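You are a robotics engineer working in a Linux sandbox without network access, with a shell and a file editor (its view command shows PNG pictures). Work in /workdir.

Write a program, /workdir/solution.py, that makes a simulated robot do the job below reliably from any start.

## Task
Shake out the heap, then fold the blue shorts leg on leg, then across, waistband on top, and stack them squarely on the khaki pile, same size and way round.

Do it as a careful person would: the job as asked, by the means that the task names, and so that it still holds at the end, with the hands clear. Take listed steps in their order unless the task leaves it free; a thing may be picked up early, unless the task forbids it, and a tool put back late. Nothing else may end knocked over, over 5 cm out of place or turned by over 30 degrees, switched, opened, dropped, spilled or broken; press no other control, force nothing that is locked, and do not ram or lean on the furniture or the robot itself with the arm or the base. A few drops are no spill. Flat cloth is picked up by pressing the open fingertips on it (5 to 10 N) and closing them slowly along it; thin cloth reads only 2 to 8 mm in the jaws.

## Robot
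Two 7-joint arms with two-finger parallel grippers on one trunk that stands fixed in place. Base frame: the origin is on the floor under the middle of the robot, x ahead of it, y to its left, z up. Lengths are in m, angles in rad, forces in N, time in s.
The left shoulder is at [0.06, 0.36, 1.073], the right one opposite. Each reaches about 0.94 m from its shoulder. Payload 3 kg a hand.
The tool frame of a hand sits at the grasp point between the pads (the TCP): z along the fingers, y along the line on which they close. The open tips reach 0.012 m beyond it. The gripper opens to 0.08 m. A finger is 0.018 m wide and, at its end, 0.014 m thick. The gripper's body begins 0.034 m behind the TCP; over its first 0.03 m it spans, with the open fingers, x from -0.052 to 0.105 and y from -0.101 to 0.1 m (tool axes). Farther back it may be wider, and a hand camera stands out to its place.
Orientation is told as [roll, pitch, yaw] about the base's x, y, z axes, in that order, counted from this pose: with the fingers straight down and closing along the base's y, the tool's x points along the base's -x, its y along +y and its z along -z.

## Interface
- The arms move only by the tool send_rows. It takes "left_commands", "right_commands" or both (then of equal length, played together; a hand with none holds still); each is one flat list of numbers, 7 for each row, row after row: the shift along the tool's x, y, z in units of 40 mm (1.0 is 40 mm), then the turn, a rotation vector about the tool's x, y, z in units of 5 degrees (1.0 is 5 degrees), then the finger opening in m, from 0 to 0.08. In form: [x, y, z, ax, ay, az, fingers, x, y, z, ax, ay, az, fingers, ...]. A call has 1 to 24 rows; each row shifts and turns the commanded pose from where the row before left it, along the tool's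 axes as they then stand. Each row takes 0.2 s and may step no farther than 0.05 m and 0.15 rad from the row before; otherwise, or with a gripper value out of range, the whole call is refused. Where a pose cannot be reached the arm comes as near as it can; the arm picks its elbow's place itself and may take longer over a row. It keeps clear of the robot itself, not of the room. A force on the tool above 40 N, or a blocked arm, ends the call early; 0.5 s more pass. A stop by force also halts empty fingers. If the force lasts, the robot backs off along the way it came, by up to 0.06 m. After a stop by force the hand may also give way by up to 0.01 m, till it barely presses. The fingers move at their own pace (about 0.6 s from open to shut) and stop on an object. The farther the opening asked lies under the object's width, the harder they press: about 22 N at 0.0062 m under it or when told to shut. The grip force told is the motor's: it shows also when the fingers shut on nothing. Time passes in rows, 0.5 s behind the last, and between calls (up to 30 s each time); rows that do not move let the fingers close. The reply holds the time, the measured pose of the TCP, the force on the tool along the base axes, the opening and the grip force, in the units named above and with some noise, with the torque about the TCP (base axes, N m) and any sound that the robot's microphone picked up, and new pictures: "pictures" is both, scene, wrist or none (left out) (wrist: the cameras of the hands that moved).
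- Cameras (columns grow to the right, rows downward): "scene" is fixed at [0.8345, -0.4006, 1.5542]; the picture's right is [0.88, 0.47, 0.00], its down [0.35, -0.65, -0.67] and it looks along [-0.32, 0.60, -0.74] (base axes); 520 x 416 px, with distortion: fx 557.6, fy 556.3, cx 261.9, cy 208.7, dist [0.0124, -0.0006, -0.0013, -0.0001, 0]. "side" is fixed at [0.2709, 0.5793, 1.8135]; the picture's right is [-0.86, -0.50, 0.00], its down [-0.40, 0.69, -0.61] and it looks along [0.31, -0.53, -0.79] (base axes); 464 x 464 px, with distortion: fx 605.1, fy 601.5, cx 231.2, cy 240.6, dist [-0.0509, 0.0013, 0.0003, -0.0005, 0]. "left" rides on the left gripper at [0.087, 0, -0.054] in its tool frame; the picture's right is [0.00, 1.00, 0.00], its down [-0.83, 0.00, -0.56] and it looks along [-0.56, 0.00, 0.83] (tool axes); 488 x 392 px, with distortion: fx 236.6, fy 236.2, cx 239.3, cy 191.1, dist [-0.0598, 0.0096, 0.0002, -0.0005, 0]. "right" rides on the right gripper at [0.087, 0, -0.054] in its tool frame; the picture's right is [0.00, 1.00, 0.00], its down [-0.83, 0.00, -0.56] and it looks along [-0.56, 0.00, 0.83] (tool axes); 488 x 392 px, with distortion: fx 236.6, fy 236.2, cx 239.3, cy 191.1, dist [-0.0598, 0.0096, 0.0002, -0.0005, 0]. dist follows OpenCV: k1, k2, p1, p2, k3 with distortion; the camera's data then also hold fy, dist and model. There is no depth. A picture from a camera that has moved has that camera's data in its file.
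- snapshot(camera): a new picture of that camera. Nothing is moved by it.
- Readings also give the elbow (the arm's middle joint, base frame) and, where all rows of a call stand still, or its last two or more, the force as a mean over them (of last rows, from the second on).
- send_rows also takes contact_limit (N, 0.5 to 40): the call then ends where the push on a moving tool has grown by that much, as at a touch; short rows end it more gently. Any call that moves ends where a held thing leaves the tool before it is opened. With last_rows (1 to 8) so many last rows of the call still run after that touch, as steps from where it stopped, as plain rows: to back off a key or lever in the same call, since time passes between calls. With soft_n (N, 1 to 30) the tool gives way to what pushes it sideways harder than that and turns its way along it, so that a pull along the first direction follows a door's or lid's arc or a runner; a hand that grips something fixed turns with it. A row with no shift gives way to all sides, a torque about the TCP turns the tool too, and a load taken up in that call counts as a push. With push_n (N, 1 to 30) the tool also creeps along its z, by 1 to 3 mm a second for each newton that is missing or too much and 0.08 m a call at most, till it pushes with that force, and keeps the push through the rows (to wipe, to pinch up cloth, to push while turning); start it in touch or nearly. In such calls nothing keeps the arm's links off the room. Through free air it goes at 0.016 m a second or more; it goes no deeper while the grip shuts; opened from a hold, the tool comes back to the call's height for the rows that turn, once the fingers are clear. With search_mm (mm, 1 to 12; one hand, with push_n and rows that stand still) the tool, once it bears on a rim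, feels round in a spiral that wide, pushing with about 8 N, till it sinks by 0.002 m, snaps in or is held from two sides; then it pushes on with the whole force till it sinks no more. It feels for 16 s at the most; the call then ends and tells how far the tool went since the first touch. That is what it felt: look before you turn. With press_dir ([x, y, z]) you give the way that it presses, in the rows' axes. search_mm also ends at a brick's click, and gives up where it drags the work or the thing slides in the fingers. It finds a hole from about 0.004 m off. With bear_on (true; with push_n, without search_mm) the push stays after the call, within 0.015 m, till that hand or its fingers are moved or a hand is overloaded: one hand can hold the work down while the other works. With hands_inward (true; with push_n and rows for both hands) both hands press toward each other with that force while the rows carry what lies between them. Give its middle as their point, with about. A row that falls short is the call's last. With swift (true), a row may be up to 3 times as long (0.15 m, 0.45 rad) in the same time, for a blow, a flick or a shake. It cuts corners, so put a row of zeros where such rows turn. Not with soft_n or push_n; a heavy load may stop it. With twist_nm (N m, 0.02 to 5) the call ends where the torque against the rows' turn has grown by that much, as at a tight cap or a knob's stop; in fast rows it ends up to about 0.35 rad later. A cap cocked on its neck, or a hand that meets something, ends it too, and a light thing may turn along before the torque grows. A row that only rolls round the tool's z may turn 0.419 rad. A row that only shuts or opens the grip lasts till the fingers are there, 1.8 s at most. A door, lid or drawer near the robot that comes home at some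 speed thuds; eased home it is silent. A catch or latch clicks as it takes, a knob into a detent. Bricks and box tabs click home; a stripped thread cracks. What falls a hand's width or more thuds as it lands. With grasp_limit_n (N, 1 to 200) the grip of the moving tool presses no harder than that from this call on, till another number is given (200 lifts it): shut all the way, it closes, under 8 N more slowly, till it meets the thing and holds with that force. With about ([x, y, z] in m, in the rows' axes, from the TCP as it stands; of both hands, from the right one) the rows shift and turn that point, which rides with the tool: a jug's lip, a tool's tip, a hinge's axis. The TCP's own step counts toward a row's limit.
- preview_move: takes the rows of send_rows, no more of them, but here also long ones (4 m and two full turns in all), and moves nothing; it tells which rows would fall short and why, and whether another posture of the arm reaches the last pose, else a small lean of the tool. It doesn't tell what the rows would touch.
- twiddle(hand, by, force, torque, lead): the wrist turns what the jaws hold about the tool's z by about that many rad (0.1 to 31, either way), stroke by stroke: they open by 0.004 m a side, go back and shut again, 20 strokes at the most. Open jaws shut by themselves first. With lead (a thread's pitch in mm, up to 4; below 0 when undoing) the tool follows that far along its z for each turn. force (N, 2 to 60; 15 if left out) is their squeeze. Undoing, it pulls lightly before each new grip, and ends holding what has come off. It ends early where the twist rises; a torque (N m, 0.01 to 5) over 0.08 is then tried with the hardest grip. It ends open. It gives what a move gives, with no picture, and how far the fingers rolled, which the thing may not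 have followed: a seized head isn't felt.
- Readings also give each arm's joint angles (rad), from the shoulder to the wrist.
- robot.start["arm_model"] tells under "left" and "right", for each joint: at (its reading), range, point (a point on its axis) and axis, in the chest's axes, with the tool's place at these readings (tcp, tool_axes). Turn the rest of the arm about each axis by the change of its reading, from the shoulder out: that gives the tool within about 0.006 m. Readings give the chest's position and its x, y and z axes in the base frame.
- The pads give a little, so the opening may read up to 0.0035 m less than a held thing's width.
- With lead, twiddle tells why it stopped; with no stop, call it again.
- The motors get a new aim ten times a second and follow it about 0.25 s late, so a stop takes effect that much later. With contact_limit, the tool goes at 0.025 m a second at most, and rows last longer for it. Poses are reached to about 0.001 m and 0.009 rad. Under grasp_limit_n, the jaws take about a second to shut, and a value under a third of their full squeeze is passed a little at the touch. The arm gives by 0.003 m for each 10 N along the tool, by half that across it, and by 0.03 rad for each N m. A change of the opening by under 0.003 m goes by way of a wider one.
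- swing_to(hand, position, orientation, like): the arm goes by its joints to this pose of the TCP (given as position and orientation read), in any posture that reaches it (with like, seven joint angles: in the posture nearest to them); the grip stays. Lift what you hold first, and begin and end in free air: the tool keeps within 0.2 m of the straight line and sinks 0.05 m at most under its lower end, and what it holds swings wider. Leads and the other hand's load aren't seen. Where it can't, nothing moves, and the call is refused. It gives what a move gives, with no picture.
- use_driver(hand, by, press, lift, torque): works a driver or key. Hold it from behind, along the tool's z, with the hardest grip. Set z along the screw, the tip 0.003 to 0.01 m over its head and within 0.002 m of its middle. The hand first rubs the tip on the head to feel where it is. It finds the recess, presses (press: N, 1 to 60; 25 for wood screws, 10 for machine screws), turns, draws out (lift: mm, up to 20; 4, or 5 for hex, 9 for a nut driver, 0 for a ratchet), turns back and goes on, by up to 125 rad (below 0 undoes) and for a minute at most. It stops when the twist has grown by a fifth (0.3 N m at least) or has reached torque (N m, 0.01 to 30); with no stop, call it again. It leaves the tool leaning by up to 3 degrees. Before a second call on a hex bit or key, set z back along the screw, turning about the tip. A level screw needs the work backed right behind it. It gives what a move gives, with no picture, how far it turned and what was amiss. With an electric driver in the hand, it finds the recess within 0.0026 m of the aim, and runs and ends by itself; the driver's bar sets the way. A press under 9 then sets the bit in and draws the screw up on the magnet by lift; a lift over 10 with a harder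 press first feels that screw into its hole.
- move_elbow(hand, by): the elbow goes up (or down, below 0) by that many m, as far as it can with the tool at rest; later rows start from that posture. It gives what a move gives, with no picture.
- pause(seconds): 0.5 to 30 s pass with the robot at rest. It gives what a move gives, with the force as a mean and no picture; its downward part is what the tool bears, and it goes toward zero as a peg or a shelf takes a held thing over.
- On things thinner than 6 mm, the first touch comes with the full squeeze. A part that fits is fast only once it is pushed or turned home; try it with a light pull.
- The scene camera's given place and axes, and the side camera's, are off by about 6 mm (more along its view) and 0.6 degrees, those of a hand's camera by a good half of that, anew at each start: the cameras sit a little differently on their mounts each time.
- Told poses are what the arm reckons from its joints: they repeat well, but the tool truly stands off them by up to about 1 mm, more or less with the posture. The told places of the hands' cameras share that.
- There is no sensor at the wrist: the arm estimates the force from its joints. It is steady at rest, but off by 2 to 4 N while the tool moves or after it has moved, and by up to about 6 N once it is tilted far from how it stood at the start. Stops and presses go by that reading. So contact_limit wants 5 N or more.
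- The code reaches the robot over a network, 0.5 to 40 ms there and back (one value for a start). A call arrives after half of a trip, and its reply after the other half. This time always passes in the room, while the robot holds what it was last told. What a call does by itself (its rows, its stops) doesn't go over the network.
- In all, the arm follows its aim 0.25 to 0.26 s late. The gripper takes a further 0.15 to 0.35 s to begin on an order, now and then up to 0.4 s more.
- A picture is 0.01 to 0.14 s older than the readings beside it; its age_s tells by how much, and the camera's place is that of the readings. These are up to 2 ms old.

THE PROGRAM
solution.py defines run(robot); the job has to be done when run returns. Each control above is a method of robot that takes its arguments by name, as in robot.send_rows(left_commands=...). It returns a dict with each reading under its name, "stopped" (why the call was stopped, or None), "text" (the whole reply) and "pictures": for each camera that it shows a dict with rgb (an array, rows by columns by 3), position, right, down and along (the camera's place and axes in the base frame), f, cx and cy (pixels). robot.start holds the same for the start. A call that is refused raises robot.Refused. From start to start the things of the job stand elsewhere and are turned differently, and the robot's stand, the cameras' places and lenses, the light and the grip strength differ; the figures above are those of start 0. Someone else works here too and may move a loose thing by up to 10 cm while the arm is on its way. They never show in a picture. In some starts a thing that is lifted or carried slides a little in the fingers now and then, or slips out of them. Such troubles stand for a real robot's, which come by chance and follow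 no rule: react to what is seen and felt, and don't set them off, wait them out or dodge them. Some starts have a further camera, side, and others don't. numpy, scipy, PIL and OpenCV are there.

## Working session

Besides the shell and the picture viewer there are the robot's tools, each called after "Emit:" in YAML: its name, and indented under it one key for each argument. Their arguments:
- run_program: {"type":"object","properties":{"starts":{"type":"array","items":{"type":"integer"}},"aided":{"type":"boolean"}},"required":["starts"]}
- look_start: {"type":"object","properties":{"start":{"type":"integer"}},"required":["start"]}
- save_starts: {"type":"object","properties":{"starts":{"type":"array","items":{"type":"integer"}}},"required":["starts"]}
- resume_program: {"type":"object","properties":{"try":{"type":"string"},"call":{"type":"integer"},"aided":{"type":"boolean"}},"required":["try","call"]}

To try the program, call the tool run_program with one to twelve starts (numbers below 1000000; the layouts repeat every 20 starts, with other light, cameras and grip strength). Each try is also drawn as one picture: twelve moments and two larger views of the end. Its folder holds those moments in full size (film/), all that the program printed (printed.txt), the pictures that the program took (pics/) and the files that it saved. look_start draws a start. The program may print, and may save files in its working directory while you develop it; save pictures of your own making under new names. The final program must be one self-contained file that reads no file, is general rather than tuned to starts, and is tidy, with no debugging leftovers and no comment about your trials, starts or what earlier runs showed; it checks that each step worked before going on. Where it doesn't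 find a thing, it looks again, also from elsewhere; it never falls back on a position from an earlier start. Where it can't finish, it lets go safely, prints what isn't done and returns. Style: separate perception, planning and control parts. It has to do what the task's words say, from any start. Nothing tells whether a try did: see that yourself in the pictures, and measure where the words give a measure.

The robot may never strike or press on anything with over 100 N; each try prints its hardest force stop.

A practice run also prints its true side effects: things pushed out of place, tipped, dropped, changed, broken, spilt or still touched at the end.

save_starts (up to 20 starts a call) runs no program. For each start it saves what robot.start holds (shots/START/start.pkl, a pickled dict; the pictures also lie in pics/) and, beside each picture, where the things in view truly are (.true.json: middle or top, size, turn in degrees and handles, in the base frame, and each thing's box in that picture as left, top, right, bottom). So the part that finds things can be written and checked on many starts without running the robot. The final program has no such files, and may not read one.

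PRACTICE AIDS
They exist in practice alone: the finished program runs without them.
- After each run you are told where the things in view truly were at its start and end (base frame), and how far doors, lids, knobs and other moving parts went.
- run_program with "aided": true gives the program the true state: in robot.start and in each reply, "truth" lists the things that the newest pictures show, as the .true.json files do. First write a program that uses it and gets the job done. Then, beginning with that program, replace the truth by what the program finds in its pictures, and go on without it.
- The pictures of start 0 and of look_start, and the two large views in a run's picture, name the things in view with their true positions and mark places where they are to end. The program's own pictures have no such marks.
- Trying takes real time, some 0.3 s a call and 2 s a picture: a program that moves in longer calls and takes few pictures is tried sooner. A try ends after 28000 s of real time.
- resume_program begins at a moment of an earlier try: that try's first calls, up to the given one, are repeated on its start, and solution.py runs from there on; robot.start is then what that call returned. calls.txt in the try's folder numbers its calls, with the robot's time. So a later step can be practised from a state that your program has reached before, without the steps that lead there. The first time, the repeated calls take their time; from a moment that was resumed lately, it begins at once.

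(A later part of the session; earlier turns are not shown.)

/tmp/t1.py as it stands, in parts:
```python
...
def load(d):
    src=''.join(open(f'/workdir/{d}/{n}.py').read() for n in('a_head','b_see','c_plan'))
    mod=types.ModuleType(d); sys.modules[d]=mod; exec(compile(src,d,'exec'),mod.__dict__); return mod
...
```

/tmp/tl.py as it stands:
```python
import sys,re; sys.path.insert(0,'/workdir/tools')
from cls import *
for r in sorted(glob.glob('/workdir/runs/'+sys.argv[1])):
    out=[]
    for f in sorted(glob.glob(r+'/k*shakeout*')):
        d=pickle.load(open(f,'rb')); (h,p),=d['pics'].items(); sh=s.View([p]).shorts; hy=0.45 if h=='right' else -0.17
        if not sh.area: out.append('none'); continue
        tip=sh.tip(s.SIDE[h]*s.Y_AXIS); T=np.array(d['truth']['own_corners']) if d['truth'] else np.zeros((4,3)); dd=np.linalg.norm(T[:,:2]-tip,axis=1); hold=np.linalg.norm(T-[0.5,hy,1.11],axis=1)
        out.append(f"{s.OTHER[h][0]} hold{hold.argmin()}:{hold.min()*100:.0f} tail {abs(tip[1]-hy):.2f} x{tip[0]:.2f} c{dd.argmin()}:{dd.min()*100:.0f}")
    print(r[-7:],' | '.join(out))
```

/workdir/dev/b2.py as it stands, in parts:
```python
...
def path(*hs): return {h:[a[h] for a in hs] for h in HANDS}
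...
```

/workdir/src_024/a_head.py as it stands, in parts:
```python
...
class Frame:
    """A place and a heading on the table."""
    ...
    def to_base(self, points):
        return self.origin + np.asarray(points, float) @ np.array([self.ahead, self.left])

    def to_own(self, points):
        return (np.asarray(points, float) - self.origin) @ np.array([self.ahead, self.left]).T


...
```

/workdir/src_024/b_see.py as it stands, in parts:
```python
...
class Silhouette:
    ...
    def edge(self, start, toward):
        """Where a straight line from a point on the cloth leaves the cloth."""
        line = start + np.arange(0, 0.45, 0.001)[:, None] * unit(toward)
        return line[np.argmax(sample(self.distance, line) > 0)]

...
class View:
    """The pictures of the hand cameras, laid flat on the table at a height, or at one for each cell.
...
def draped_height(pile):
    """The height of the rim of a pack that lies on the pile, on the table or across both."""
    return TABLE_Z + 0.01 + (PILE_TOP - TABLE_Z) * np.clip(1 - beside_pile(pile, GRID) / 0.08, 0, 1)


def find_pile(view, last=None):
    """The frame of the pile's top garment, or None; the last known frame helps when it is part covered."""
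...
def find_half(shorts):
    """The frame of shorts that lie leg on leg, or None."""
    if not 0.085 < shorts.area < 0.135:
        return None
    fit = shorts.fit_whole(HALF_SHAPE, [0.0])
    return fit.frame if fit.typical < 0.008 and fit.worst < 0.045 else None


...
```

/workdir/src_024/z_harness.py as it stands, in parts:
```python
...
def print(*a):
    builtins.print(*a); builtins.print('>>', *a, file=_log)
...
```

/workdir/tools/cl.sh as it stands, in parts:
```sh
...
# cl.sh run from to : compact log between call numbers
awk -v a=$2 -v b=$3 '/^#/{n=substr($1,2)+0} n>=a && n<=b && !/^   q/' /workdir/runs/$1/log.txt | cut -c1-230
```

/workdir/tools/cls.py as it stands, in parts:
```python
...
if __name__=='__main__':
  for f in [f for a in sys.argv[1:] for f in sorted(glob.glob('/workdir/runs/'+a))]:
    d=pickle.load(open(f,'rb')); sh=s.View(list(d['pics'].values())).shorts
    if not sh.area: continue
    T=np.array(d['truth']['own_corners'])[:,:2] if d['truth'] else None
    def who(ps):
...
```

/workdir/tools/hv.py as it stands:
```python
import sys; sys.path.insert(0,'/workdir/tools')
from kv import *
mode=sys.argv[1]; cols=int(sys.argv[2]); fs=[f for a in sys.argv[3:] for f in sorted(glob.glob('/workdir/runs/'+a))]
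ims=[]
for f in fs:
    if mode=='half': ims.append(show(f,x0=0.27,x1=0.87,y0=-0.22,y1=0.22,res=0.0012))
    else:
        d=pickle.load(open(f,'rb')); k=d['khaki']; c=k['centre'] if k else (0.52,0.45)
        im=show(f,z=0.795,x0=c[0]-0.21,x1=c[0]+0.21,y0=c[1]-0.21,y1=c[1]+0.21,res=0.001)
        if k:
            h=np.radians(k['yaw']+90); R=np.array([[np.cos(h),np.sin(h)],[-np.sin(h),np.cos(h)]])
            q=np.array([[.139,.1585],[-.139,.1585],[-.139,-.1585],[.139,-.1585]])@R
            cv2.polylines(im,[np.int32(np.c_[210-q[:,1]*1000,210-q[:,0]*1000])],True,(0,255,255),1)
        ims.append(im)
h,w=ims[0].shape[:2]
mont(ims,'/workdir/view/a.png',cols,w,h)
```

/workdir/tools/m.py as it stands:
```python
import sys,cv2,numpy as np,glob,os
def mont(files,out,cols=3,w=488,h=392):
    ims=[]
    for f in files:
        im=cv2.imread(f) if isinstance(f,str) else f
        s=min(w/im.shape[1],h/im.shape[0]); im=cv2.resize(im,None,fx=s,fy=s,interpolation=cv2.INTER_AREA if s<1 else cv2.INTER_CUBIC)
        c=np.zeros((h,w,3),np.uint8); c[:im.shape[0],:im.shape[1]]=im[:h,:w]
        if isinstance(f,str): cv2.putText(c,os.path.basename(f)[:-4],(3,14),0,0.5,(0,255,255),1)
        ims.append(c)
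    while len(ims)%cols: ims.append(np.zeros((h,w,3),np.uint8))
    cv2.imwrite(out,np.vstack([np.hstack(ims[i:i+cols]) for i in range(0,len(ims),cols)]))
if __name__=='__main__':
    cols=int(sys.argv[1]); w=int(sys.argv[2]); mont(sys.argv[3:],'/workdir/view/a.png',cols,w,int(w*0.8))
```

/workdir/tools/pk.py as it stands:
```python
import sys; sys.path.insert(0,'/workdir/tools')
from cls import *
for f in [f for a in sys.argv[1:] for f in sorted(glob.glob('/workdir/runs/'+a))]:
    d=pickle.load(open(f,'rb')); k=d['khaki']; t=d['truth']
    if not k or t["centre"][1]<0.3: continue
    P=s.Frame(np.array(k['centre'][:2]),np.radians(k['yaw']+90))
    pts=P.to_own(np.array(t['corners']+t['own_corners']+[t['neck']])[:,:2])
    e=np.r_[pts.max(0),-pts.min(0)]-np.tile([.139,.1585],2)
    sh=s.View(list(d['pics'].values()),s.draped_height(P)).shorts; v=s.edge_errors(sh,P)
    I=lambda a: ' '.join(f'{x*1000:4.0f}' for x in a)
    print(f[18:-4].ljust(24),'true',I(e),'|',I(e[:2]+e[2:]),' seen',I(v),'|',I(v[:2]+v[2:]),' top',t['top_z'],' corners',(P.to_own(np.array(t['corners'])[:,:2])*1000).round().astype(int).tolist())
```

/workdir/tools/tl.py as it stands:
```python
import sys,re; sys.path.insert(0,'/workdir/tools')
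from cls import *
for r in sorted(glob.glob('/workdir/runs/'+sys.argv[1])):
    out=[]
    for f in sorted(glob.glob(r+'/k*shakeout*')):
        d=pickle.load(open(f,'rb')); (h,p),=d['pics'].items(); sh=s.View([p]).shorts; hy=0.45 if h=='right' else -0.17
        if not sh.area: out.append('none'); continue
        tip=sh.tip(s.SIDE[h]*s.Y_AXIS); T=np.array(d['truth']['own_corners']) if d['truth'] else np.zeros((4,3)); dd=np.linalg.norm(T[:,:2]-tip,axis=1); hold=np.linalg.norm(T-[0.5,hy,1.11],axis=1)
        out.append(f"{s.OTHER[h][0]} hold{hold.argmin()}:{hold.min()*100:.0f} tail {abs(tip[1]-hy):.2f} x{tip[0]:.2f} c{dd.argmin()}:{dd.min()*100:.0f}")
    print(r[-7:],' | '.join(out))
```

```bash
cd /workdir; python tools/pk.py '024_*/k*checkstack*'; echo; python tools/pk.py '024_*/k*returnpile*'; python tools/tl.py '024_*'; python tools/cls.py '024_*/k*LAID*' '024_*/k*FLAT*' | sort; python tools/hv.py pack 4 '024_*/k*checkstack*'
```

```text
start66/k09_checkstack   true   -6   -9  -13    9 |  -20   -1  seen   -3   -9    6   14 |    3    5  top 0.824  corners [[-123, -140], [56, -167], [121, 149], [-126, 144]]
start67/k10_checkstack   true    1  -10  -15    3 |  -14   -7  seen    6    1   -1   -6 |    5   -5  top 0.823  corners [[-116, -133], [52, -162], [139, 148], [-124, 145]]
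start68/k11_checkstack   true   14    9  -20  -19 |   -6   -9  seen    3   16  -11  -30 |   -8  -13  top 0.818  corners [[-119, -102], [84, -136], [132, 168], [-117, 161]]
start69/k09_checkstack   true   -9  -14   -6   -7 |  -15  -21  seen   -2   -8   -0  -10 |   -3  -18  top 0.821  corners [[-133, -114], [45, -150], [130, 143], [-124, 144]]
start70/k09_checkstack   true   -5    6   -1   -1 |   -7    5  seen   -4    1    4   -1 |   -0   -0  top 0.822  corners [[-138, -114], [53, -158], [129, 165], [-132, 149]]
start71/k11_checkstack   true   15    6   -6    1 |    9    7  seen   12    9    5   -0 |   18    8  top 0.818  corners [[-124, -125], [41, -160], [124, 164], [-133, 140]]
start72/k09_checkstack   true   -6   -8  -18   16 |  -24    8  seen   -2  -11    6   11 |    4   -0  top 0.82  corners [[-117, -155], [35, -174], [133, 151], [-121, 142]]
start73/k10_checkstack   true   -2    4   -6    2 |   -8    6  seen    5    6    3    9 |    8   15  top 0.82  corners [[-133, -107], [44, -160], [135, 163], [-129, 144]]
start75/k10_checkstack   true    8   -5  -19    8 |  -10    3  seen   27   -7   -8   13 |   19    6  top 0.819  corners [[-102, -146], [62, -164], [147, 153], [-120, 144]]
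start76/k09_checkstack   true   -8   -1  -12    5 |  -19    4  seen   -1   -9   -3    0 |   -3   -8  top 0.83  corners [[-127, -128], [68, -164], [129, 157], [-123, 133]]
start77/k10_checkstack   true   16    1   -9    3 |    7    5  seen   31   10    2   -5 |   33    5  top 0.816  corners [[-130, -117], [37, -162], [155, 142], [-112, 160]]

start66/k10_returnpile   true  -10   -1  -10    1 |  -20   -0  seen   -7   -1   11    6 |    4    5  top 0.823  corners [[-129, 153], [-126, -132], [53, -159], [118, 157]]
start67/k11_returnpile   true    2   -7  -16   -1 |  -14   -7  seen   10    6   -2  -11 |    8   -5  top 0.823  corners [[-123, 151], [-118, -128], [51, -158], [140, 152]]
start69/k10_returnpile   true  -10  -12   -7  -10 |  -16  -21  seen   -6   -5    0  -14 |   -6  -18  top 0.821  corners [[-132, -113], [46, -146], [128, 147], [-126, 146]]
start70/k10_returnpile   true   -5    7   -6   -2 |  -11    5  seen   -4    3    4   -3 |    0    0  top 0.822  corners [[-133, 149], [-113, -136], [54, -156], [128, 165]]
start71/k12_returnpile   true   13    9   -6   -2 |    8    7  seen   11   11    7   -4 |   18    7  top 0.818  corners [[-133, 145], [-126, -122], [39, -157], [124, 167]]
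start72/k10_returnpile   true   -7   -5  -16   14 |  -23    9  seen   -3   -8    7    6 |    4   -2  top 0.82  corners [[-123, 145], [-117, -153], [33, -171], [132, 153]]
start73/k11_returnpile   true   -2    9   -2   -5 |   -4    4  seen    0   12    7   -0 |    7   12  top 0.82  corners [[-129, 152], [-137, -97], [40, -153], [137, 168]]
start76/k10_returnpile   true  -10    4   -7    1 |  -17    5  seen   -3   -3    1   -7 |   -2  -10  top 0.829  corners [[-124, 141], [-132, -119], [64, -159], [129, 162]]
start66 r hold0:8 tail 0.36 x0.46 c1:2 | l hold1:4 tail 0.48 x0.55 c0:1
start67 r hold0:7 tail 0.34 x0.43 c1:1 | l hold1:2 tail 0.47 x0.47 c3:1
start68 r hold0:9 tail 0.39 x0.49 c1:1 | l hold1:2 tail 0.47 x0.51 c0:5 | l hold1:2 tail 0.45 x0.47 c3:1
start69 r hold3:7 tail 0.35 x0.48 c1:1 | l hold1:3 tail 0.43 x0.44 c3:1
start70 l hold3:8 tail 0.32 x0.38 c1:1 | r hold1:3 tail 0.44 x0.45 c3:1
start71 l hold3:7 tail 0.32 x0.37 c1:1 | r hold1:3 tail 0.42 x0.52 c3:0 | l hold3:4 tail 0.37 x0.41 c1:1 | r hold1:2 tail 0.43 x0.41 c0:12
start72 l hold0:8 tail 0.37 x0.46 c1:0 | r hold1:2 tail 0.45 x0.50 c3:1
start73 r hold0:9 tail 0.38 x0.49 c1:2 | l hold1:5 tail 0.47 x0.45 c3:1
start74 r hold0:7 tail 0.36 x0.48 c1:1 | l hold1:4 tail 0.48 x0.46 c3:1 | r hold0:2 tail 0.44 x0.39 c2:1
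start75 l hold3:6 tail 0.32 x0.42 c1:3 | r hold1:3 tail 0.42 x0.51 c3:1 | l hold3:5 tail 0.45 x0.49 c1:1
start76 l hold3:8 tail 0.32 x0.39 c1:1 | r hold1:3 tail 0.45 x0.43 c3:1
start77 l hold0:10 tail 0.32 x0.38 c1:1 | r hold1:3 tail 0.38 x0.39 c3:1 | l hold3:3 tail 0.38 x0.54 c1:1 | r hold1:2 tail 0.44 x0.39 c0:1
024_start66/k04_assessLAID A0.165 far None near ['2:1', '3:1'] diag ['2:6', '0:2'] tip ['2:6']
024_start66/k05_assessFLAT A0.210 far ['2:1', '3:1'] near None diag ['1:1', '3:0'] tip ['1:1'] flat 8.1/29 [0.781 0.149] 4
024_start66/k06_assessFLAT A0.219 far ['2:2', '3:2'] near None diag ['1:2', '3:1'] tip ['1:2'] flat 6.3/25 [0.795 0.145] 2
024_start67/k04_assessLAID A0.137 far None near None diag ['1:1', '0:1'] tip ['0:1']
024_start67/k05_assessLAID A0.168 far None near ['2:0', '3:1'] diag ['1:4', '3:11'] tip ['3:11']
024_start67/k06_assessFLAT A0.213 far ['2:1', '3:1'] near None diag ['2:0', '0:2'] tip ['0:2'] flat 5.8/31 [0.775 0.135] -4
024_start67/k07_assessFLAT A0.223 far ['2:1', '3:2'] near None diag ['1:3', '3:0'] tip ['1:3'] flat 4.3/22 [0.794 0.138] 2
024_start68/k04_assessLAID A0.122 far None near None diag None tip ['2:1']
024_start68/k06_assessLAID A0.137 far None near None diag ['1:1', '0:1'] tip ['0:1']
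024_start68/k07_assessLAID A0.167 far None near ['2:1', '3:0'] diag ['1:2', '3:13'] tip ['3:13']
024_start68/k08_assessFLAT A0.220 far ['2:2', '3:1'] near None diag ['1:3', '3:1'] tip ['1:3'] flat 4.4/13 [0.804 0.142] 1
024_start69/k04_assessLAID A0.138 far None near None diag ['1:3', '0:1'] tip ['0:1']
024_start69/k05_assessLAID A0.170 far None near ['2:1', '3:1'] diag ['1:2', '3:16'] tip ['3:16']
024_start69/k06_assessFLAT A0.219 far ['2:2', '3:1'] near None diag ['2:2', '0:3'] tip ['0:3'] flat 4.1/14 [0.803 0.134] -0
024_start70/k04_assessLAID A0.142 far None near None diag ['0:1', '1:3'] tip ['0:1']
024_start70/k05_assessLAID A0.173 far None near ['3:1', '2:0'] diag ['3:15', '1:3'] tip ['3:15']
024_start70/k06_assessFLAT A0.224 far ['3:1', '2:1'] near None diag ['3:1', '1:6'] tip ['1:6'] flat 3.3/11 [0.799 0.139] -1
024_start71/k06_assessLAID A0.140 far None near ['3:1', '2:0'] diag ['0:13', '2:1'] tip ['2:1']
024_start71/k07_assessFLAT A0.216 far ['3:1', '2:2'] near None diag ['3:1', '1:3'] tip ['1:3'] flat 9.5/49 [0.793 0.142] -3
024_start71/k08_assessFLAT A0.217 far ['3:1', '2:2'] near None diag ['3:0', '1:0'] tip ['1:0'] flat 7.9/38 [0.786 0.141] -1
024_start72/k04_assessLAID A0.134 far None near None diag ['0:1', '1:2'] tip ['0:1']
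024_start72/k05_assessLAID A0.174 far None near ['3:1', '2:1'] diag ['3:7', '1:1'] tip ['3:7']
024_start72/k06_assessFLAT A0.219 far ['3:1', '2:1'] near None diag None tip ['1:26'] flat 4.6/22 [0.79  0.145] 0
024_start73/k04_assessLAID A0.144 far None near None diag ['1:5', '0:1'] tip ['0:1']
024_start73/k05_assessLAID A0.167 far None near ['2:1', '3:1'] diag ['1:4', '3:10'] tip ['3:10']
024_start73/k06_assessFLAT A0.212 far ['2:2', '3:1'] near None diag ['2:2', '0:4'] tip ['0:4'] flat 8.5/49 [0.808 0.143] 1
024_start73/k07_assessFLAT A0.217 far ['2:2', '3:2'] near None diag ['1:3', '3:2'] tip ['1:3'] flat 7.6/33 [0.791 0.147] -0
024_start74/k04_assessLAID A0.143 far None near None diag ['1:3', '0:1'] tip ['0:1']
024_start74/k05_assessLAID A0.154 far None near ['2:3', '3:1'] diag ['1:2', '3:8'] tip ['3:8']
024_start74/k06_assessFLAT A0.196 far None near None diag ['2:4', '0:0'] tip ['0:0']
024_start74/k08_assessLAID A0.141 far None near None diag ['1:1', '0:2'] tip ['1:1']
024_start74/k09_assessLAID A0.140 far None near None diag ['1:1', '0:1'] tip ['1:1']
024_start74/k10_assessLAID A0.141 far None near None diag ['1:1', '0:1'] tip ['1:1']
024_start75/k05_assessLAID A0.142 far None near None diag ['0:1', '1:1'] tip ['0:1']
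024_start75/k06_assessLAID A0.168 far None near ['3:1', '2:1'] diag ['3:9', '1:1'] tip ['3:9']
024_start75/k07_assessFLAT A0.221 far ['3:1', '2:1'] near None diag ['0:3', '2:1'] tip ['0:3'] flat 5.3/17 [0.797 0.136] -0
024_start76/k04_assessLAID A0.133 far None near None diag ['0:2', '1:2'] tip ['0:2']
024_start76/k05_assessLAID A0.173 far None near ['3:1', '2:1'] diag ['0:1', '2:8'] tip ['2:8']
024_start76/k06_assessFLAT A0.220 far ['3:1', '2:2'] near None diag ['3:0', '1:3'] tip ['1:3'] flat 4.3/18 [0.798 0.146] -1
024_start77/k06_assessLAID A0.179 far None near ['3:1', '2:0'] diag ['0:3', '2:12'] tip ['2:12']
024_start77/k07_assessFLAT A0.221 far ['3:2', '2:1'] near None diag ['3:1', '1:2'] tip ['1:2'] flat 4.2/16 [0.792 0.14 ] -0
```

View /workdir/view/a.png

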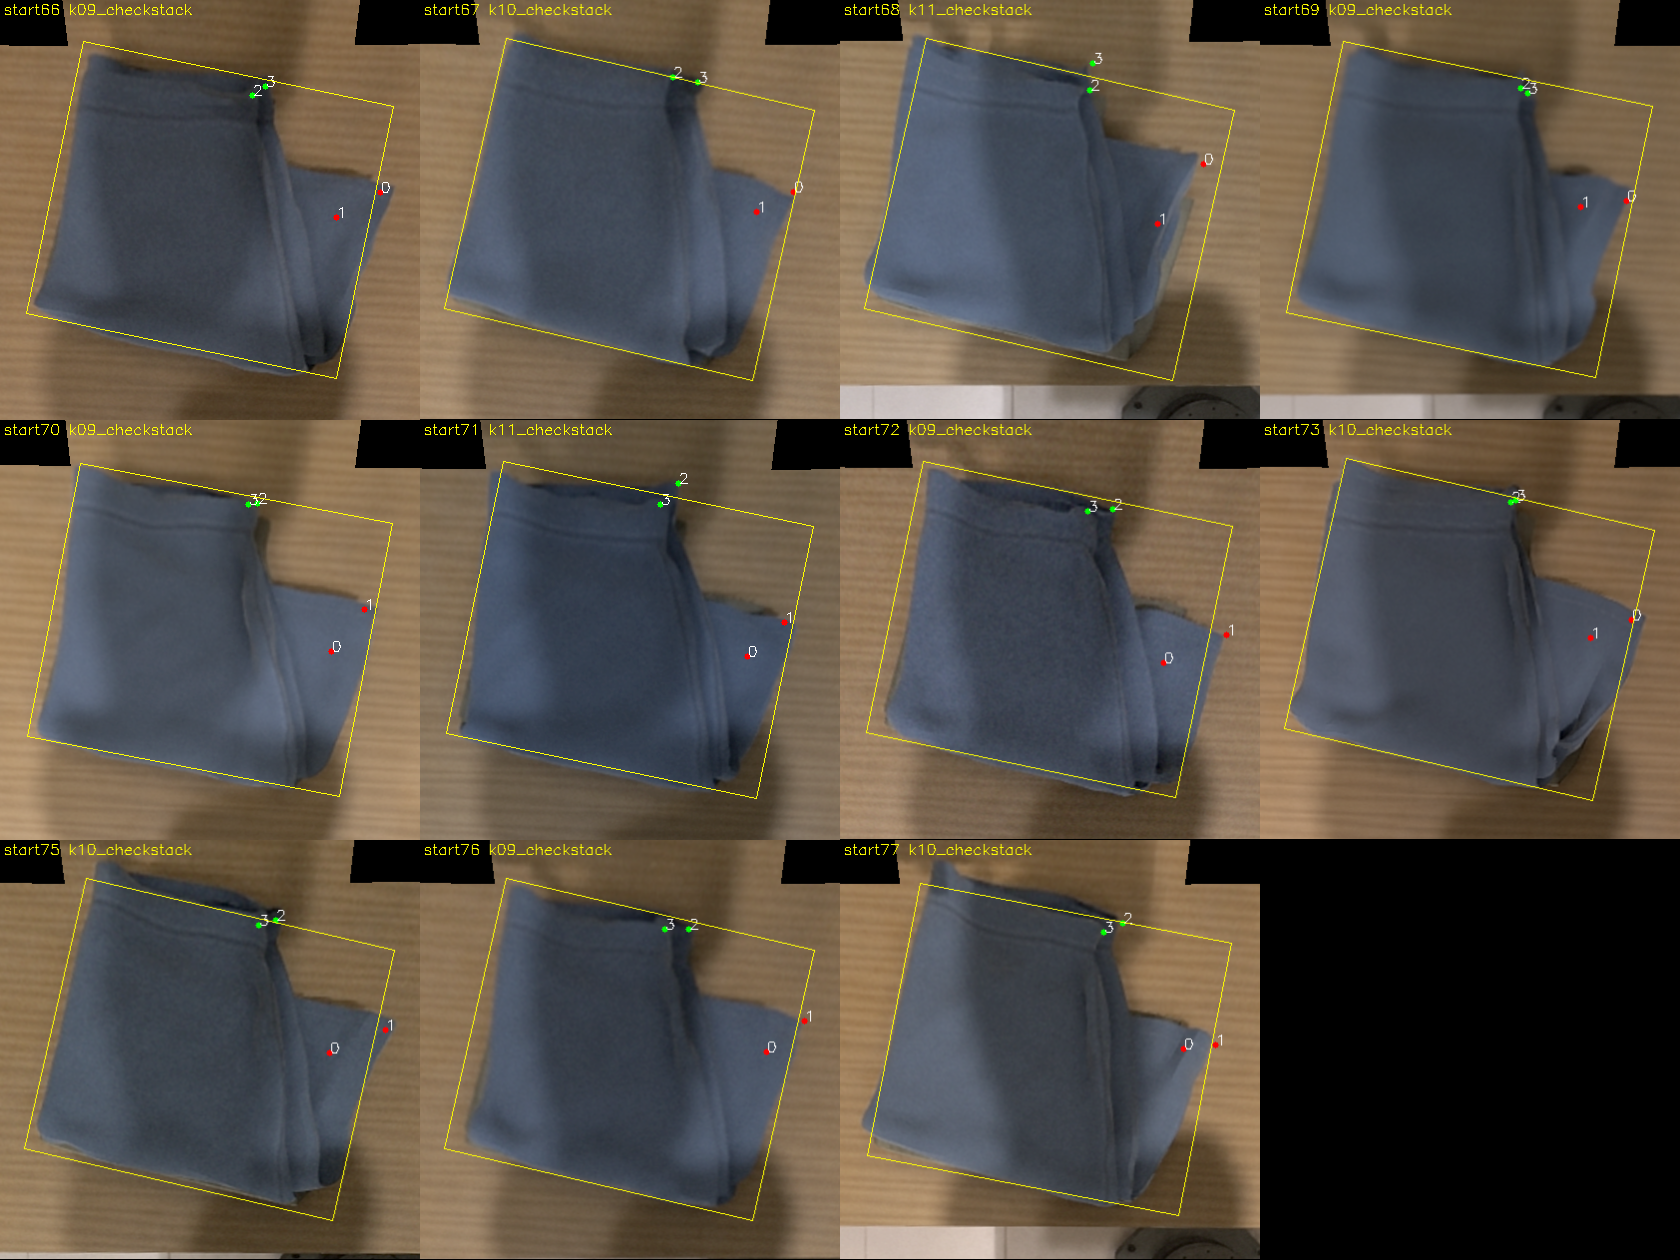

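```bash
cd /workdir; cat > tools/hw.py <<'EOF'
import sys,re; sys.path.insert(0,'/workdir/tools')
from cls import *
I=lambda a: ' '.join(f'{x*1000:4.0f}' for x in np.ravel(a))
for r in [r for a in sys.argv[1:] for r in sorted(glob.glob('/workdir/runs/'+a))]:
    cs=sorted(glob.glob(r+'/k*checkstack*'))
    if not cs: continue
    cs=cs[0]; n=int(cs.split('/')[-1][1:3])
    d=pickle.load(open(glob.glob(r+f'/k{n-1:02d}*')[0],'rb')); sh=s.View(list(d['pics'].values())).shorts; H=s.find_half(sh); t=d['truth']
    own=H.to_own(np.array(t['own_corners']+[t['neck']])[:,:2])
    far=[H.to_own(sh.edge(H.to_base([-0.1,y]),H.ahead))[0] for y in (-0.02,-0.09,-0.16)]
    e=pickle.load(open(cs,'rb')); k=e['khaki']; P=s.Frame(np.array(k['centre'][:2]),np.radians(k['yaw']+90)); T=e['truth']; o=P.to_own(np.array(T['own_corners']+[T['neck']])[:,:2])
    k0=d['khaki']; P0=s.Frame(np.array(k0['centre'][:2]),np.radians(k0['yaw']+90))
    E=s.find_pile(s.View([d['pics']['left']],s.PILE_TOP)); 
    pv=s.View([e['pics']['left']],s.draped_height(P)).shorts
    pf=[P.to_own(pv.edge(P.to_base([0,y]),P.ahead))[0] for y in (0.13,0.06,0.0)]; pn=[P.to_own(pv.edge(P.to_base([0,y]),-P.ahead))[0] for y in (0.11,0.0,-0.09)]
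    L=open(r+'/log.txt').read(); seg=L[L.index('STEP fold_across'):L.index('STEP check_stack')]
    g=re.findall(r' g([\d.]+) F.*? g([\d.]+)',seg)
    print(r[-11:],'pile est',I(P0.to_own(E.origin)),f'{np.degrees(E.heading-P0.heading):4.1f} moved',I(P0.to_own(P.origin)),'| half far',I(far),'w',I(own[2:,0]),'| pack far',I(pf),'near',I(pn),'w',I(o[2:,0]),'gaps',g[-4],g[-2])
EOF
python tools/hw.py '023_*' '024_*'
```

```text
023_start54 pile est    1   -6 -0.0 moved    0    0 | half far    6    3   -6 w  -48  -44 -103 | pack far  134  127  122 near -135 -139 -138 w  115   91  130 gaps ('0.0088', '0.0068') ('0.0086', '0.0064')
023_start55 pile est    6   -7  0.1 moved    0    0 | half far   13    6   14 w   -6  -18    3 | pack far  168  156  149 near -122 -131 -131 w  148  129  149 gaps ('0.0067', '0.0084') ('0.0067', '0.0079')
023_start56 pile est    2  -11  0.3 moved    0    0 | half far   20   10   19 w  -20   -5    4 | pack far    0  123  129 near -137 -141 -139 w  125  125  126 gaps ('0.0081', '0.0081') ('0.0081', '0.0074')
023_start57 pile est    1   -7 -0.2 moved    0    0 | half far    0   -4   16 w   -4   -3   -9 | pack far  126  125  137 near -139 -143 -139 w  134  129  125 gaps ('0.0073', '0.007') ('0.0073', '0.007')
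023_start58 pile est    4   -3  0.3 moved    0    0 | half far   20    6    4 w   -8   -8    4 | pack far  142  135  133 near -135 -139 -135 w  130  126  131 gaps ('0.0072', '0.008') ('0.0072', '0.0072')
023_start59 pile est   -2   -5  0.2 moved    0    0 | half far   22   16   12 w   -8    3    7 | pack far  126  116  128 near -145 -144 -144 w  127  135  130 gaps ('0.0084', '0.0084') ('0.008', '0.008')
023_start60 pile est    0   -5 -0.3 moved    0    0 | half far   -5  -12   -9 w  -29   -9  -14 | pack far  128  127  133 near -140 -146 -145 w  134  134  118 gaps ('0.009', '0.007') ('0.0068', '0.0068')
023_start61 pile est   -3   -3 -0.6 moved    0    0 | half far   18    6   15 w    6   -7   -0 | pack far  128  123  121 near -147 -152 -151 w  134  121  125 gaps ('0.0062', '0.0073') ('0.0062', '0.007')
023_start62 pile est    1   -8 -0.2 moved    0    0 | half far    9   -1   13 w   -3    9    4 | pack far  143  136  150 near -135 -143 -144 w  132  150  139 gaps ('0.007', '0.007') ('0.007', '0.0066')
023_start63 pile est   -0   -8 -0.2 moved    0    0 | half far   10    6   19 w   -9   -4   -8 | pack far  125  125  133 near -143 -145 -147 w  130  137  118 gaps ('0.0075', '0.008') ('0.0075', '0.0077')
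023_start64 pile est    5   -6  0.8 moved    0    0 | half far    5    4   18 w    2   -3   -0 | pack far  155  150  153 near -125 -131 -129 w  142  148  145 gaps ('0.0072', '0.0096') ('0.0072', '0.0086')
023_start65 pile est   -4   -7  0.5 moved    0    0 | half far    2   -2    9 w  -13   -5   -6 | pack far  128  125  129 near -148 -147 -145 w  129  140  133 gaps ('0.0077', '0.0079') ('0.0076', '0.0063')
024_start66 pile est    1   -4  0.0 moved    0    0 | half far   13    3   18 w   -2   -4   -1 | pack far  128  129  137 near -140 -145 -147 w  121  133  121 gaps ('0.0085', '0.0099') ('0.0085', '0.0092')
024_start67 pile est    2    4 -0.3 moved    0    0 | half far   15    1   12 w    6  -12    8 | pack far  146  141  146 near -129 -136 -140 w  139  140  140 gaps ('0.0053', '0.0068') ('0.005', '0.0062')
024_start68 pile est    7    0  0.2 moved    0    0 | half far    9   -4    4 w  -16    4    1 | pack far  136  144  145 near -125 -127 -122 w  126  153  132 gaps ('0.0086', '0.0077') ('0.0085', '0.0068')
024_start69 pile est    3   -2 -1.0 moved    0    0 | half far   11    1   16 w   -2   -0   -0 | pack far  136  133  137 near -132 -135 -141 w  130  127  129 gaps ('0.0076', '0.0076') ('0.0076', '0.0074')
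024_start70 pile est    2   -5 -0.5 moved    0    0 | half far   21    9   23 w   -8   -3    6 | pack far  133  137  136 near -139 -142 -141 w  134  131  129 gaps ('0.0073', '0.0085') ('0.0073', '0.0055')
024_start71 pile est   -2   -0  1.0 moved    0    0 | half far   21   14   22 w   20    6    9 | pack far  121  136  153 near -141 -145 -144 w  154  129  125 gaps ('0.0077', '0.0067') ('0.0072', '0.0067')
024_start72 pile est    0   -9 -0.1 moved    0    0 | half far    9    3    1 w   -7   -2   11 | pack far  130  137  137 near -135 -144 -147 w  131  124  133 gaps ('0.0084', '0.0067') ('0.0085', '0.0066')
024_start73 pile est    2   -6  0.8 moved    0    0 | half far    2   -1   14 w    3    4   -4 | pack far  134  136  146 near -136 -140 -140 w  134  137  134 gaps ('0.0066', '0.0063') ('0.0063', '0.0059')
024_start75 pile est    6    1 -0.3 moved    0    0 | half far   15    0    5 w   -3   -4   11 | pack far  162  167  164 near -127 -130 -133 w  142  133  147 gaps ('0.0073', '0.0069') ('0.0071', '0.0069')
024_start76 pile est    3   -8  0.6 moved    0    0 | half far   23    6   15 w  -21   -2    7 | pack far  132  135  141 near -130 -137 -137 w  131  126  129 gaps ('0.0072', '0.0071') ('0.007', '0.0067')
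024_start77 pile est    4    6 -1.2 moved    0    0 | half far    8    2    5 w   -9  -10    9 | pack far  165  157  156 near -128 -138 -141 w  139  126  155 gaps ('0.012', '0.0074') ('0.012', '0.0074')
```

```bash
cd /workdir; awk '/STEP fold_across/,/STEP return_pile/' runs/024_start68/log.txt | grep -v "^   q" | cut -c1-220 | head -70; echo; awk '/STEP spread_by_hems.* t 22/,/STEP pick_up.* t 26/' runs/024_start74/log.txt | cut -c1-220 | head -40; python tools/kv.py 4 450 '024_start74/k0[5689]*' '024_start68/k04*' '024_start71/k0[678]*'
```

```text
STEP fold_across after call 96 t 257.0
#97 send 7r real 2 t 259.3 L[0.5093, 0.1324, 0.9974] g0.0799 F[-0.1, 1.0, -1.5] R[0.5048, -0.1352, 1.0009] g0.0799 F[0.5, 0.6, 2.4]
#98 send 6r real 6 t 261.0 L[0.5402, 0.0932, 0.7669] g0.076 F[0.8, 2.2, 2.8] R[0.5352, -0.0953, 0.77] g0.076 F[1.1, -0.3, 3.6]
   T [[0.346, -0.165, 0.753], [0.381, -0.117, 0.782], [0.786, -0.03, 0.77], [0.806, -0.037, 0.764]] neck [0.799, 0.139, 0.756] open 0.48 top 0.788
#99 send 3r real 10 t 262.1 L[0.5406, 0.0931, 0.7662] g0.076 F[-1.1, 2.2, 8.1] R[0.5353, -0.0949, 0.768] g0.076 F[-0.7, -1.0, 9.3]
   T [[0.346, -0.165, 0.753], [0.381, -0.117, 0.782], [0.786, -0.03, 0.77], [0.806, -0.037, 0.764]] neck [0.799, 0.139, 0.756] open 0.48 top 0.788
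#100 send 9r real 78 t 271.3 L[0.5434, 0.0928, 0.7664] g0.009 F[-0.6, 1.6, 10.4] R[0.5338, -0.0937, 0.7688] g0.0085 F[1.3, -0.8, 8.2]
   T [[0.359, -0.162, 0.756], [0.393, -0.118, 0.787], [0.763, -0.032, 0.768], [0.786, -0.035, 0.765]] neck [0.775, 0.141, 0.758] open 0.43 top 0.793
#101 send 8r real 19 t 273.4 L[0.561, 0.0925, 1.0885] g0.0086 F[-0.1, -0.6, -3.5] R[0.5558, -0.0961, 1.0907] g0.0077 F[0.3, -1.4, -1.3]
   T [[0.561, -0.158, 0.886], [0.509, -0.118, 0.928], [0.602, -0.042, 0.861], [0.602, -0.034, 0.828]] neck [0.629, 0.121, 0.847] open 0.1 top 1.108
#102 send 12r real 26 t 276.6 L[0.6492, 0.5158, 1.0817] g0.0085 F[-2.2, 0.7, -0.8] R[0.603, 0.3333, 1.0836] g0.007 F[-2.8, -1.5, 1.0]
   T [[0.585, 0.271, 0.886], [0.546, 0.32, 0.932], [0.648, 0.381, 0.857], [0.641, 0.388, 0.824]] neck [0.714, 0.527, 0.843] open 0.09 top 1.097
#103 send 13r real 32 t 279.7 L[0.4053, 0.5721, 0.8182] g0.0085 F[1.0, 2.0, -1.2] R[0.3607, 0.3905, 0.8193] g0.0068 F[0.2, -2.1, 2.6]
   T [[0.53, 0.286, 0.793], [0.472, 0.332, 0.783], [0.606, 0.401, 0.797], [0.633, 0.397, 0.791]] neck [0.651, 0.572, 0.801] open 0.29 top 0.835
#104 send 5r real 18 t 283.3 L[0.3935, 0.5741, 0.9258] g0.0797 F[0.5, 0.5, -0.6] R[0.349, 0.3933, 0.9263] g0.0799 F[-0.7, -1.0, 2.3]
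   T [[0.532, 0.286, 0.791], [0.472, 0.332, 0.783], [0.606, 0.4, 0.797], [0.633, 0.397, 0.79]] neck [0.652, 0.574, 0.796] open 0.31 top 0.818
STEP check_stack after call 104 t 283.3
#105 send 9r real 3 t 286.0 L[0.452, 0.4378, 1.12] g0.0797 F[0.6, 4.4, 0.4] R[0.4187, -0.34, 1.099] g0.0799 F[-1.1, 0.9, 0.4]
KEEP 11 checkstack after call 106
>> Far, left, near and right edge beyond the pile's, in mm: [ -4.  15.  -5. -29.]
>> The pack does not match the pile.
STEP assess after call 106 t 286.0
#107 send 5r real 2 t 287.7 L[0.4387, 0.3288, 1.1698] g0.0797 F[1.2, 3.6, -0.1] R[0.4393, -0.0206, 1.1696] g0.0799 F[0.4, -2.3, 0.4]
KEEP 12 assessHALF after call 109
STEP move_aside after call 109 t 287.7
#110 send 9r real 3 t 290.9 L[0.6526, 0.5779, 0.9256] g0.0797 F[0.7, 1.1, -2.0] R[0.4185, -0.3404, 1.0991] g0.0799 F[-0.6, -0.3, 1.4]
#111 send 4r real 5 t 292.3 L[0.6528, 0.5783, 0.7861] g0.0598 F[1.2, 1.6, -1.0] R[0.4183, -0.3396, 1.0997] g0.0799 F[1.1, -0.9, 0.3]
#112 send 1r real 8 t 293.8 L[0.6526, 0.5785, 0.766] g0.0598 F[1.6, 3.0, 0.1] R[0.4183, -0.3396, 1.0998] g0.0799 F[0.6, -0.7, 0.1]
   T [[0.532, 0.286, 0.791], [0.472, 0.332, 0.783], [0.606, 0.4, 0.797], [0.633, 0.397, 0.79]] neck [0.653, 0.576, 0.791] open 0.31 top 0.817
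#113 send 3r real 6 t 294.9 L[0.653, 0.5781, 0.7611] g0.0596 F[-4.1, -0.3, 4.8] R[0.4181, -0.3398, 1.0998] g0.0799 F[0.7, -0.2, 0.0]
   T [[0.532, 0.286, 0.791], [0.472, 0.332, 0.783], [0.606, 0.4, 0.796], [0.633, 0.397, 0.79]] neck [0.653, 0.576, 0.786] open 0.31 top 0.817
#114 send 9r real 9 t 296.4 L[0.6526, 0.5782, 0.7611] g0.0398 F[-0.9, 2.3, 0.4] R[0.4182, -0.3397, 1.0997] g0.0799 F[0.9, -0.5, 1.3]
    | stopped in row 3 (left hand): the force on the tool passed its limit at 40 N (the readings are from after the stop); the commanded pose is now the measured one
   T [[0.532, 0.286, 0.791], [0.472, 0.332, 0.783], [0.606, 0.4, 0.796], [0.633, 0.398, 0.79]] neck [0.652, 0.577, 0.786] open 0.31 top 0.817
>> Setback: stopped in row 3 (left hand): the force on the tool passed its limit at 40 N (the readings are from after the stop); the commanded pose is now the measured one.
#115 send 5r real 8 t 299.4 L[0.6538, 0.578, 0.8679] g0.0797 F[-1.2, 0.8, -2.4] R[0.4182, -0.3396, 1.0998] g0.0799 F[1.0, -1.3, 0.9]
   T [[0.532, 0.286, 0.791], [0.472, 0.332, 0.783], [0.606, 0.4, 0.796], [0.633, 0.398, 0.79]] neck [0.652, 0.576, 0.792] open 0.31 top 0.817
STEP assess after call 115 t 299.4
#116 send 9r real 2 t 302.4 L[0.4408, 0.3293, 1.1685] g0.0797 F[1.0, 3.4, -1.1] R[0.4382, -0.0214, 1.1711] g0.0799 F[-1.0, 1.0, 0.1]
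KEEP 13 assessHEAP after call 118
STEP move_aside after call 118 t 302.4
#119 send 9r real 3 t 305.7 L[0.6042, 0.5464, 0.957] g0.0797 F[-0.5, -0.3, -0.3] R[0.4182, -0.3398, 1.1] g0.0799 F[0.2, -0.8, 1.2]
#120 send 4r real 4 t 307.1 L[0.6053, 0.5465, 0.8163] g0.0446 F[0.0, 0.9, 0.5] R[0.4184, -0.3395, 1.0997] g0.0799 F[0.0, -0.6, -0.6]
   T [[0.532, 0.286, 0.791], [0.472, 0.332, 0.783], [0.606, 0.4, 0.797], [0.633, 0.398, 0.79]] neck [0.652, 0.576, 0.792] open 0.31 top 0.817
#121 send 2r real 12 t 308.8 L[0.6055, 0.5467, 0.8] g0.0446 F[-0.2, 2.2, 2.6] R[0.4181, -0.3397, 1.0998] g0.0799 F[-0.5, -0.7, -0.2]
    | stopped in row 2 (left hand): the force on the tool changed by as much as was asked; the commanded pose now lies on the row's line, as far along as the tool got
   T [[0.532, 0.286, 0.791], [0.472, 0.332, 0.783], [0.606, 0.401, 0.797], [0.633, 0.398, 0.79]] neck [0.651, 0.576, 0.791] open 0.31 top 0.816
#122 send 3r real 8 t 309.9 L[0.6051, 0.5467, 0.7996] g0.0446 F[1.3, 1.4, 2.5] R[0.4182, -0.3396, 1.0997] g0.0799 F[-0.4, -0.5, -0.5]
#123 send 9r real 22 t 313.4 L[0.6049, 0.5468, 0.7994] g0.0029 F[-0.8, 0.2, 5.6] R[0.4181, -0.3397, 1.0997] g0.0799 F[-0.5, -0.9, -1.2]
   T [[0.532, 0.286, 0.791], [0.472, 0.332, 0.783], [0.607, 0.404, 0.798], [0.633, 0.398, 0.79]] neck [0.651, 0.575, 0.794] open 0.31 top 0.818
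#124 send 3r real 7 t 314.6 L[0.6049, 0.5468, 0.7994] g0.0029 F[-1.1, 0.1, 5.6] R[0.4181, -0.3397, 1.0997] g0.0799 F[-0.6, -0.5, -1.2]
#125 send 24r real 31 t 320.6 L[0.6209, 0.0193, 1.2181] g0.0029 F[0.9, 0.4, -2.3] R[0.4183, -0.3394, 1.0997] g0.0799 F[-0.2, -0.1, 2.2]
   T [[0.657, 0.018, 0.761], [0.522, -0.069, 0.752], [0.692, 0.024, 1.108], [0.68, 0.098, 0.995]] neck [0.754, 0.047, 0.995] open 0.13 top 1.219
#126 send 9r real 13 t 322.9 L[0.5007, 0.0199, 0.8588] g0.0029 F[0.2, -0.1, -1.2] R[0.4183, -0.339, 1.0998] g0.0799 F[0.4, -0.7, 0.8]
   T [[0.656, 0.017, 0.753], [0.522, -0.07, 0.751], [0.611, -0.045, 0.837], [0.666, 0.127, 0.808]] neck [0.723, 0.024, 0.818] open 0.19 top 0.866
#127 send 5r real 13 t 325.5 L[0.5008, 0.0195, 0.967] g0.0797 F[-0.3, 0.3, 0.7] R[0.4183, -0.3393, 1.0997] g0.0799 F[0.1, -0.9, 1.4]
   T [[0.656, 0.017, 0.753], [0.522, -0.07, 0.751], [0.598, -0.038, 0.846], [0.653, 0.145, 0.803]] neck [0.72, 0.02, 0.817] open 0.2 top 0.851
STEP assess after call 127 t 325.5
#128 send 7r real 3 t 328.2 L[0.4423, 0.3282, 1.169] g0.0797 F[1.4, 1.0, -0.9] R[0.4387, -0.0222, 1.1711] g0.0799 F[-0.4, 0.3, 0.1]
KEEP 14 assessHEAP after call 130
STEP return_pile after call 130 t 328.2

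STEP spread_by_hems after call 77 t 221.6
#78 send 10r real 7 t 225.2 L[0.3829, 0.3577, 0.7696] g0.0601 F[1.9, -1.1, 4.5] R[0.7989, -0.1391, 0.7685] g0.0601 F[0.9, -1.0, -2.5]
   q [0.565, 0.284, -0.309, 2.82, 1.019, 0.096, -1.1] [0.147, 1.164, 0.246, 1.028, -0.278, 0.983, -1.311]
   T [[0.799, -0.158, 0.761], [0.352, 0.373, 0.759], [0.811, 0.455, 0.768], [0.544, 0.221, 0.753]] neck [0.686, 0.352, 0.752] open 0.59 top 0.783
#79 send 3r real 10 t 226.4 L[0.3827, 0.3581, 0.7689] g0.0601 F[1.3, -0.4, 3.2] R[0.7994, -0.139, 0.7636] g0.0601 F[-2.3, 0.0, 5.9]
   q [0.56, 0.286, -0.302, 2.819, 1.026, 0.096, -1.105] [0.148, 1.182, 0.246, 1.011, -0.276, 0.984, -1.312]
   T [[0.797, -0.158, 0.76], [0.352, 0.373, 0.759], [0.811, 0.455, 0.768], [0.544, 0.221, 0.753]] neck [0.686, 0.352, 0.752] open 0.59 top 0.783
#80 send 9r real 63 t 234.5 L[0.3827, 0.3584, 0.7693] g0.0 F[1.2, -0.7, 1.2] R[0.7999, -0.1383, 0.7637] g0.0038 F[-0.1, 0.6, 4.7]
   q [0.56, 0.284, -0.304, 2.819, 1.025, 0.094, -1.105] [0.148, 1.18, 0.244, 1.014, -0.278, 0.977, -1.312]
   T [[0.807, -0.157, 0.758], [0.35, 0.369, 0.758], [0.811, 0.455, 0.768], [0.545, 0.22, 0.753]] neck [0.686, 0.352, 0.752] open 0.58 top 0.783
>> Setback: the left hand holds no cloth.
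#81 send 5r real 50 t 242.4 L[0.3955, 0.3581, 0.8768] g0.08 F[0.1, -0.3, 0.3] R[0.798, -0.1394, 0.8662] g0.08 F[1.7, -0.3, -1.3]
   q [0.838, -0.328, -0.981, 2.899, -0.593, 0.503, 0.065] [0.124, 0.979, 0.271, 1.114, -0.258, 1.08, -1.314]
   T [[0.802, -0.156, 0.753], [0.35, 0.37, 0.759], [0.811, 0.455, 0.768], [0.545, 0.22, 0.753]] neck [0.686, 0.352, 0.752] open 0.59 top 0.783
STEP assess after call 81 t 242.4
#82 send 7r real 3 t 244.4 L[0.4405, 0.3295, 1.1718] g0.08 F[0.9, -0.3, 2.4] R[0.4369, -0.0209, 1.164] g0.08 F[1.1, 0.4, -1.1]
   q [0.819, -0.588, -0.586, 2.251, -0.265, 1.536, 0.361] [0.38, -0.117, 0.305, 1.939, 0.115, 1.415, 0.66]
KEEP 9 assessLAID after call 84
STEP spread_by_hems after call 84 t 244.4
#85 send 10r real 7 t 248.4 L[0.3834, 0.3549, 0.7695] g0.0601 F[1.9, -1.2, 1.9] R[0.7975, -0.1323, 0.7643] g0.0601 F[0.7, 1.8, -1.4]
   q [0.695, 0.302, -0.414, 2.803, 1.108, 0.136, -1.162] [0.154, 1.169, 0.246, 1.033, -0.279, 0.963, -1.33]
   T [[0.802, -0.157, 0.753], [0.35, 0.371, 0.757], [0.811, 0.455, 0.768], [0.545, 0.22, 0.753]] neck [0.686, 0.352, 0.752] open 0.59 top 0.783
#86 send 3r real 7 t 249.6 L[0.3835, 0.3554, 0.7672] g0.0601 F[1.7, -1.8, 2.4] R[0.7984, -0.1323, 0.7637] g0.0602 F[-1.0, -2.6, 6.2]
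   q [0.682, 0.312, -0.4, 2.798, 1.127, 0.134, -1.18] [0.155, 1.178, 0.246, 1.016, -0.276, 0.974, -1.333]
   T [[0.803, -0.156, 0.753], [0.35, 0.371, 0.757], [0.811, 0.455, 0.768], [0.545, 0.22, 0.753]] neck [0.686, 0.352, 0.752] open 0.59 top 0.783
#87 send 9r real 58 t 258.5 L[0.3837, 0.3548, 0.767] g0.0003 F[0.7, -1.7, 1.9] R[0.7979, -0.1321, 0.7637] g0.0036 F[-0.7, 0.0, 5.0]
   q [0.681, 0.312, -0.396, 2.796, 1.133, 0.133, -1.183] [0.152, 1.171, 0.248, 1.031, -0.278, 0.96, -1.333]
   T [[0.809, -0.148, 0.764], [0.35, 0.364, 0.759], [0.81, 0.455, 0.768], [0.545, 0.219, 0.753]] neck [0.685, 0.351, 0.752] open 0.58 top 0.783
>> Setback: the left hand holds no cloth.
#88 send 5r real 18 t 262.9 L[0.3946, 0.3546, 0.8748] g0.0796 F[0.4, 0.3, 1.1] R[0.7972, -0.1339, 0.8663] g0.08 F[-0.5, -1.1, -2.3]
   q [0.956, -0.377, -1.117, 2.89, -0.707, 0.534, 0.15] [0.131, 0.981, 0.271, 1.108, -0.257, 1.08, -1.337]
   T [[0.806, -0.152, 0.753], [0.348, 0.364, 0.759], [0.81, 0.455, 0.768], [0.545, 0.219, 0.753]] neck [0.685, 0.352, 0.752] open 0.59 top 0.783
STEP assess after call 88 t 262.9
#89 send 7r real 2 t 265.1 L[0.4386, 0.3294, 1.172] g0.0796 F[-0.2, -1.3, -0.7] R[0.4372, -0.0216, 1.1649] g0.08 F[0.2, 0.1, -1.2]
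   q [0.909, -0.63, -0.649, 2.251, -0.311, 1.553, 0.412] [0.387, -0.113, 0.295, 1.932, 0.119, 1.424, 0.654]
KEEP 10 assessLAID after call 91
STEP pick_up after call 91 t 265.1
```

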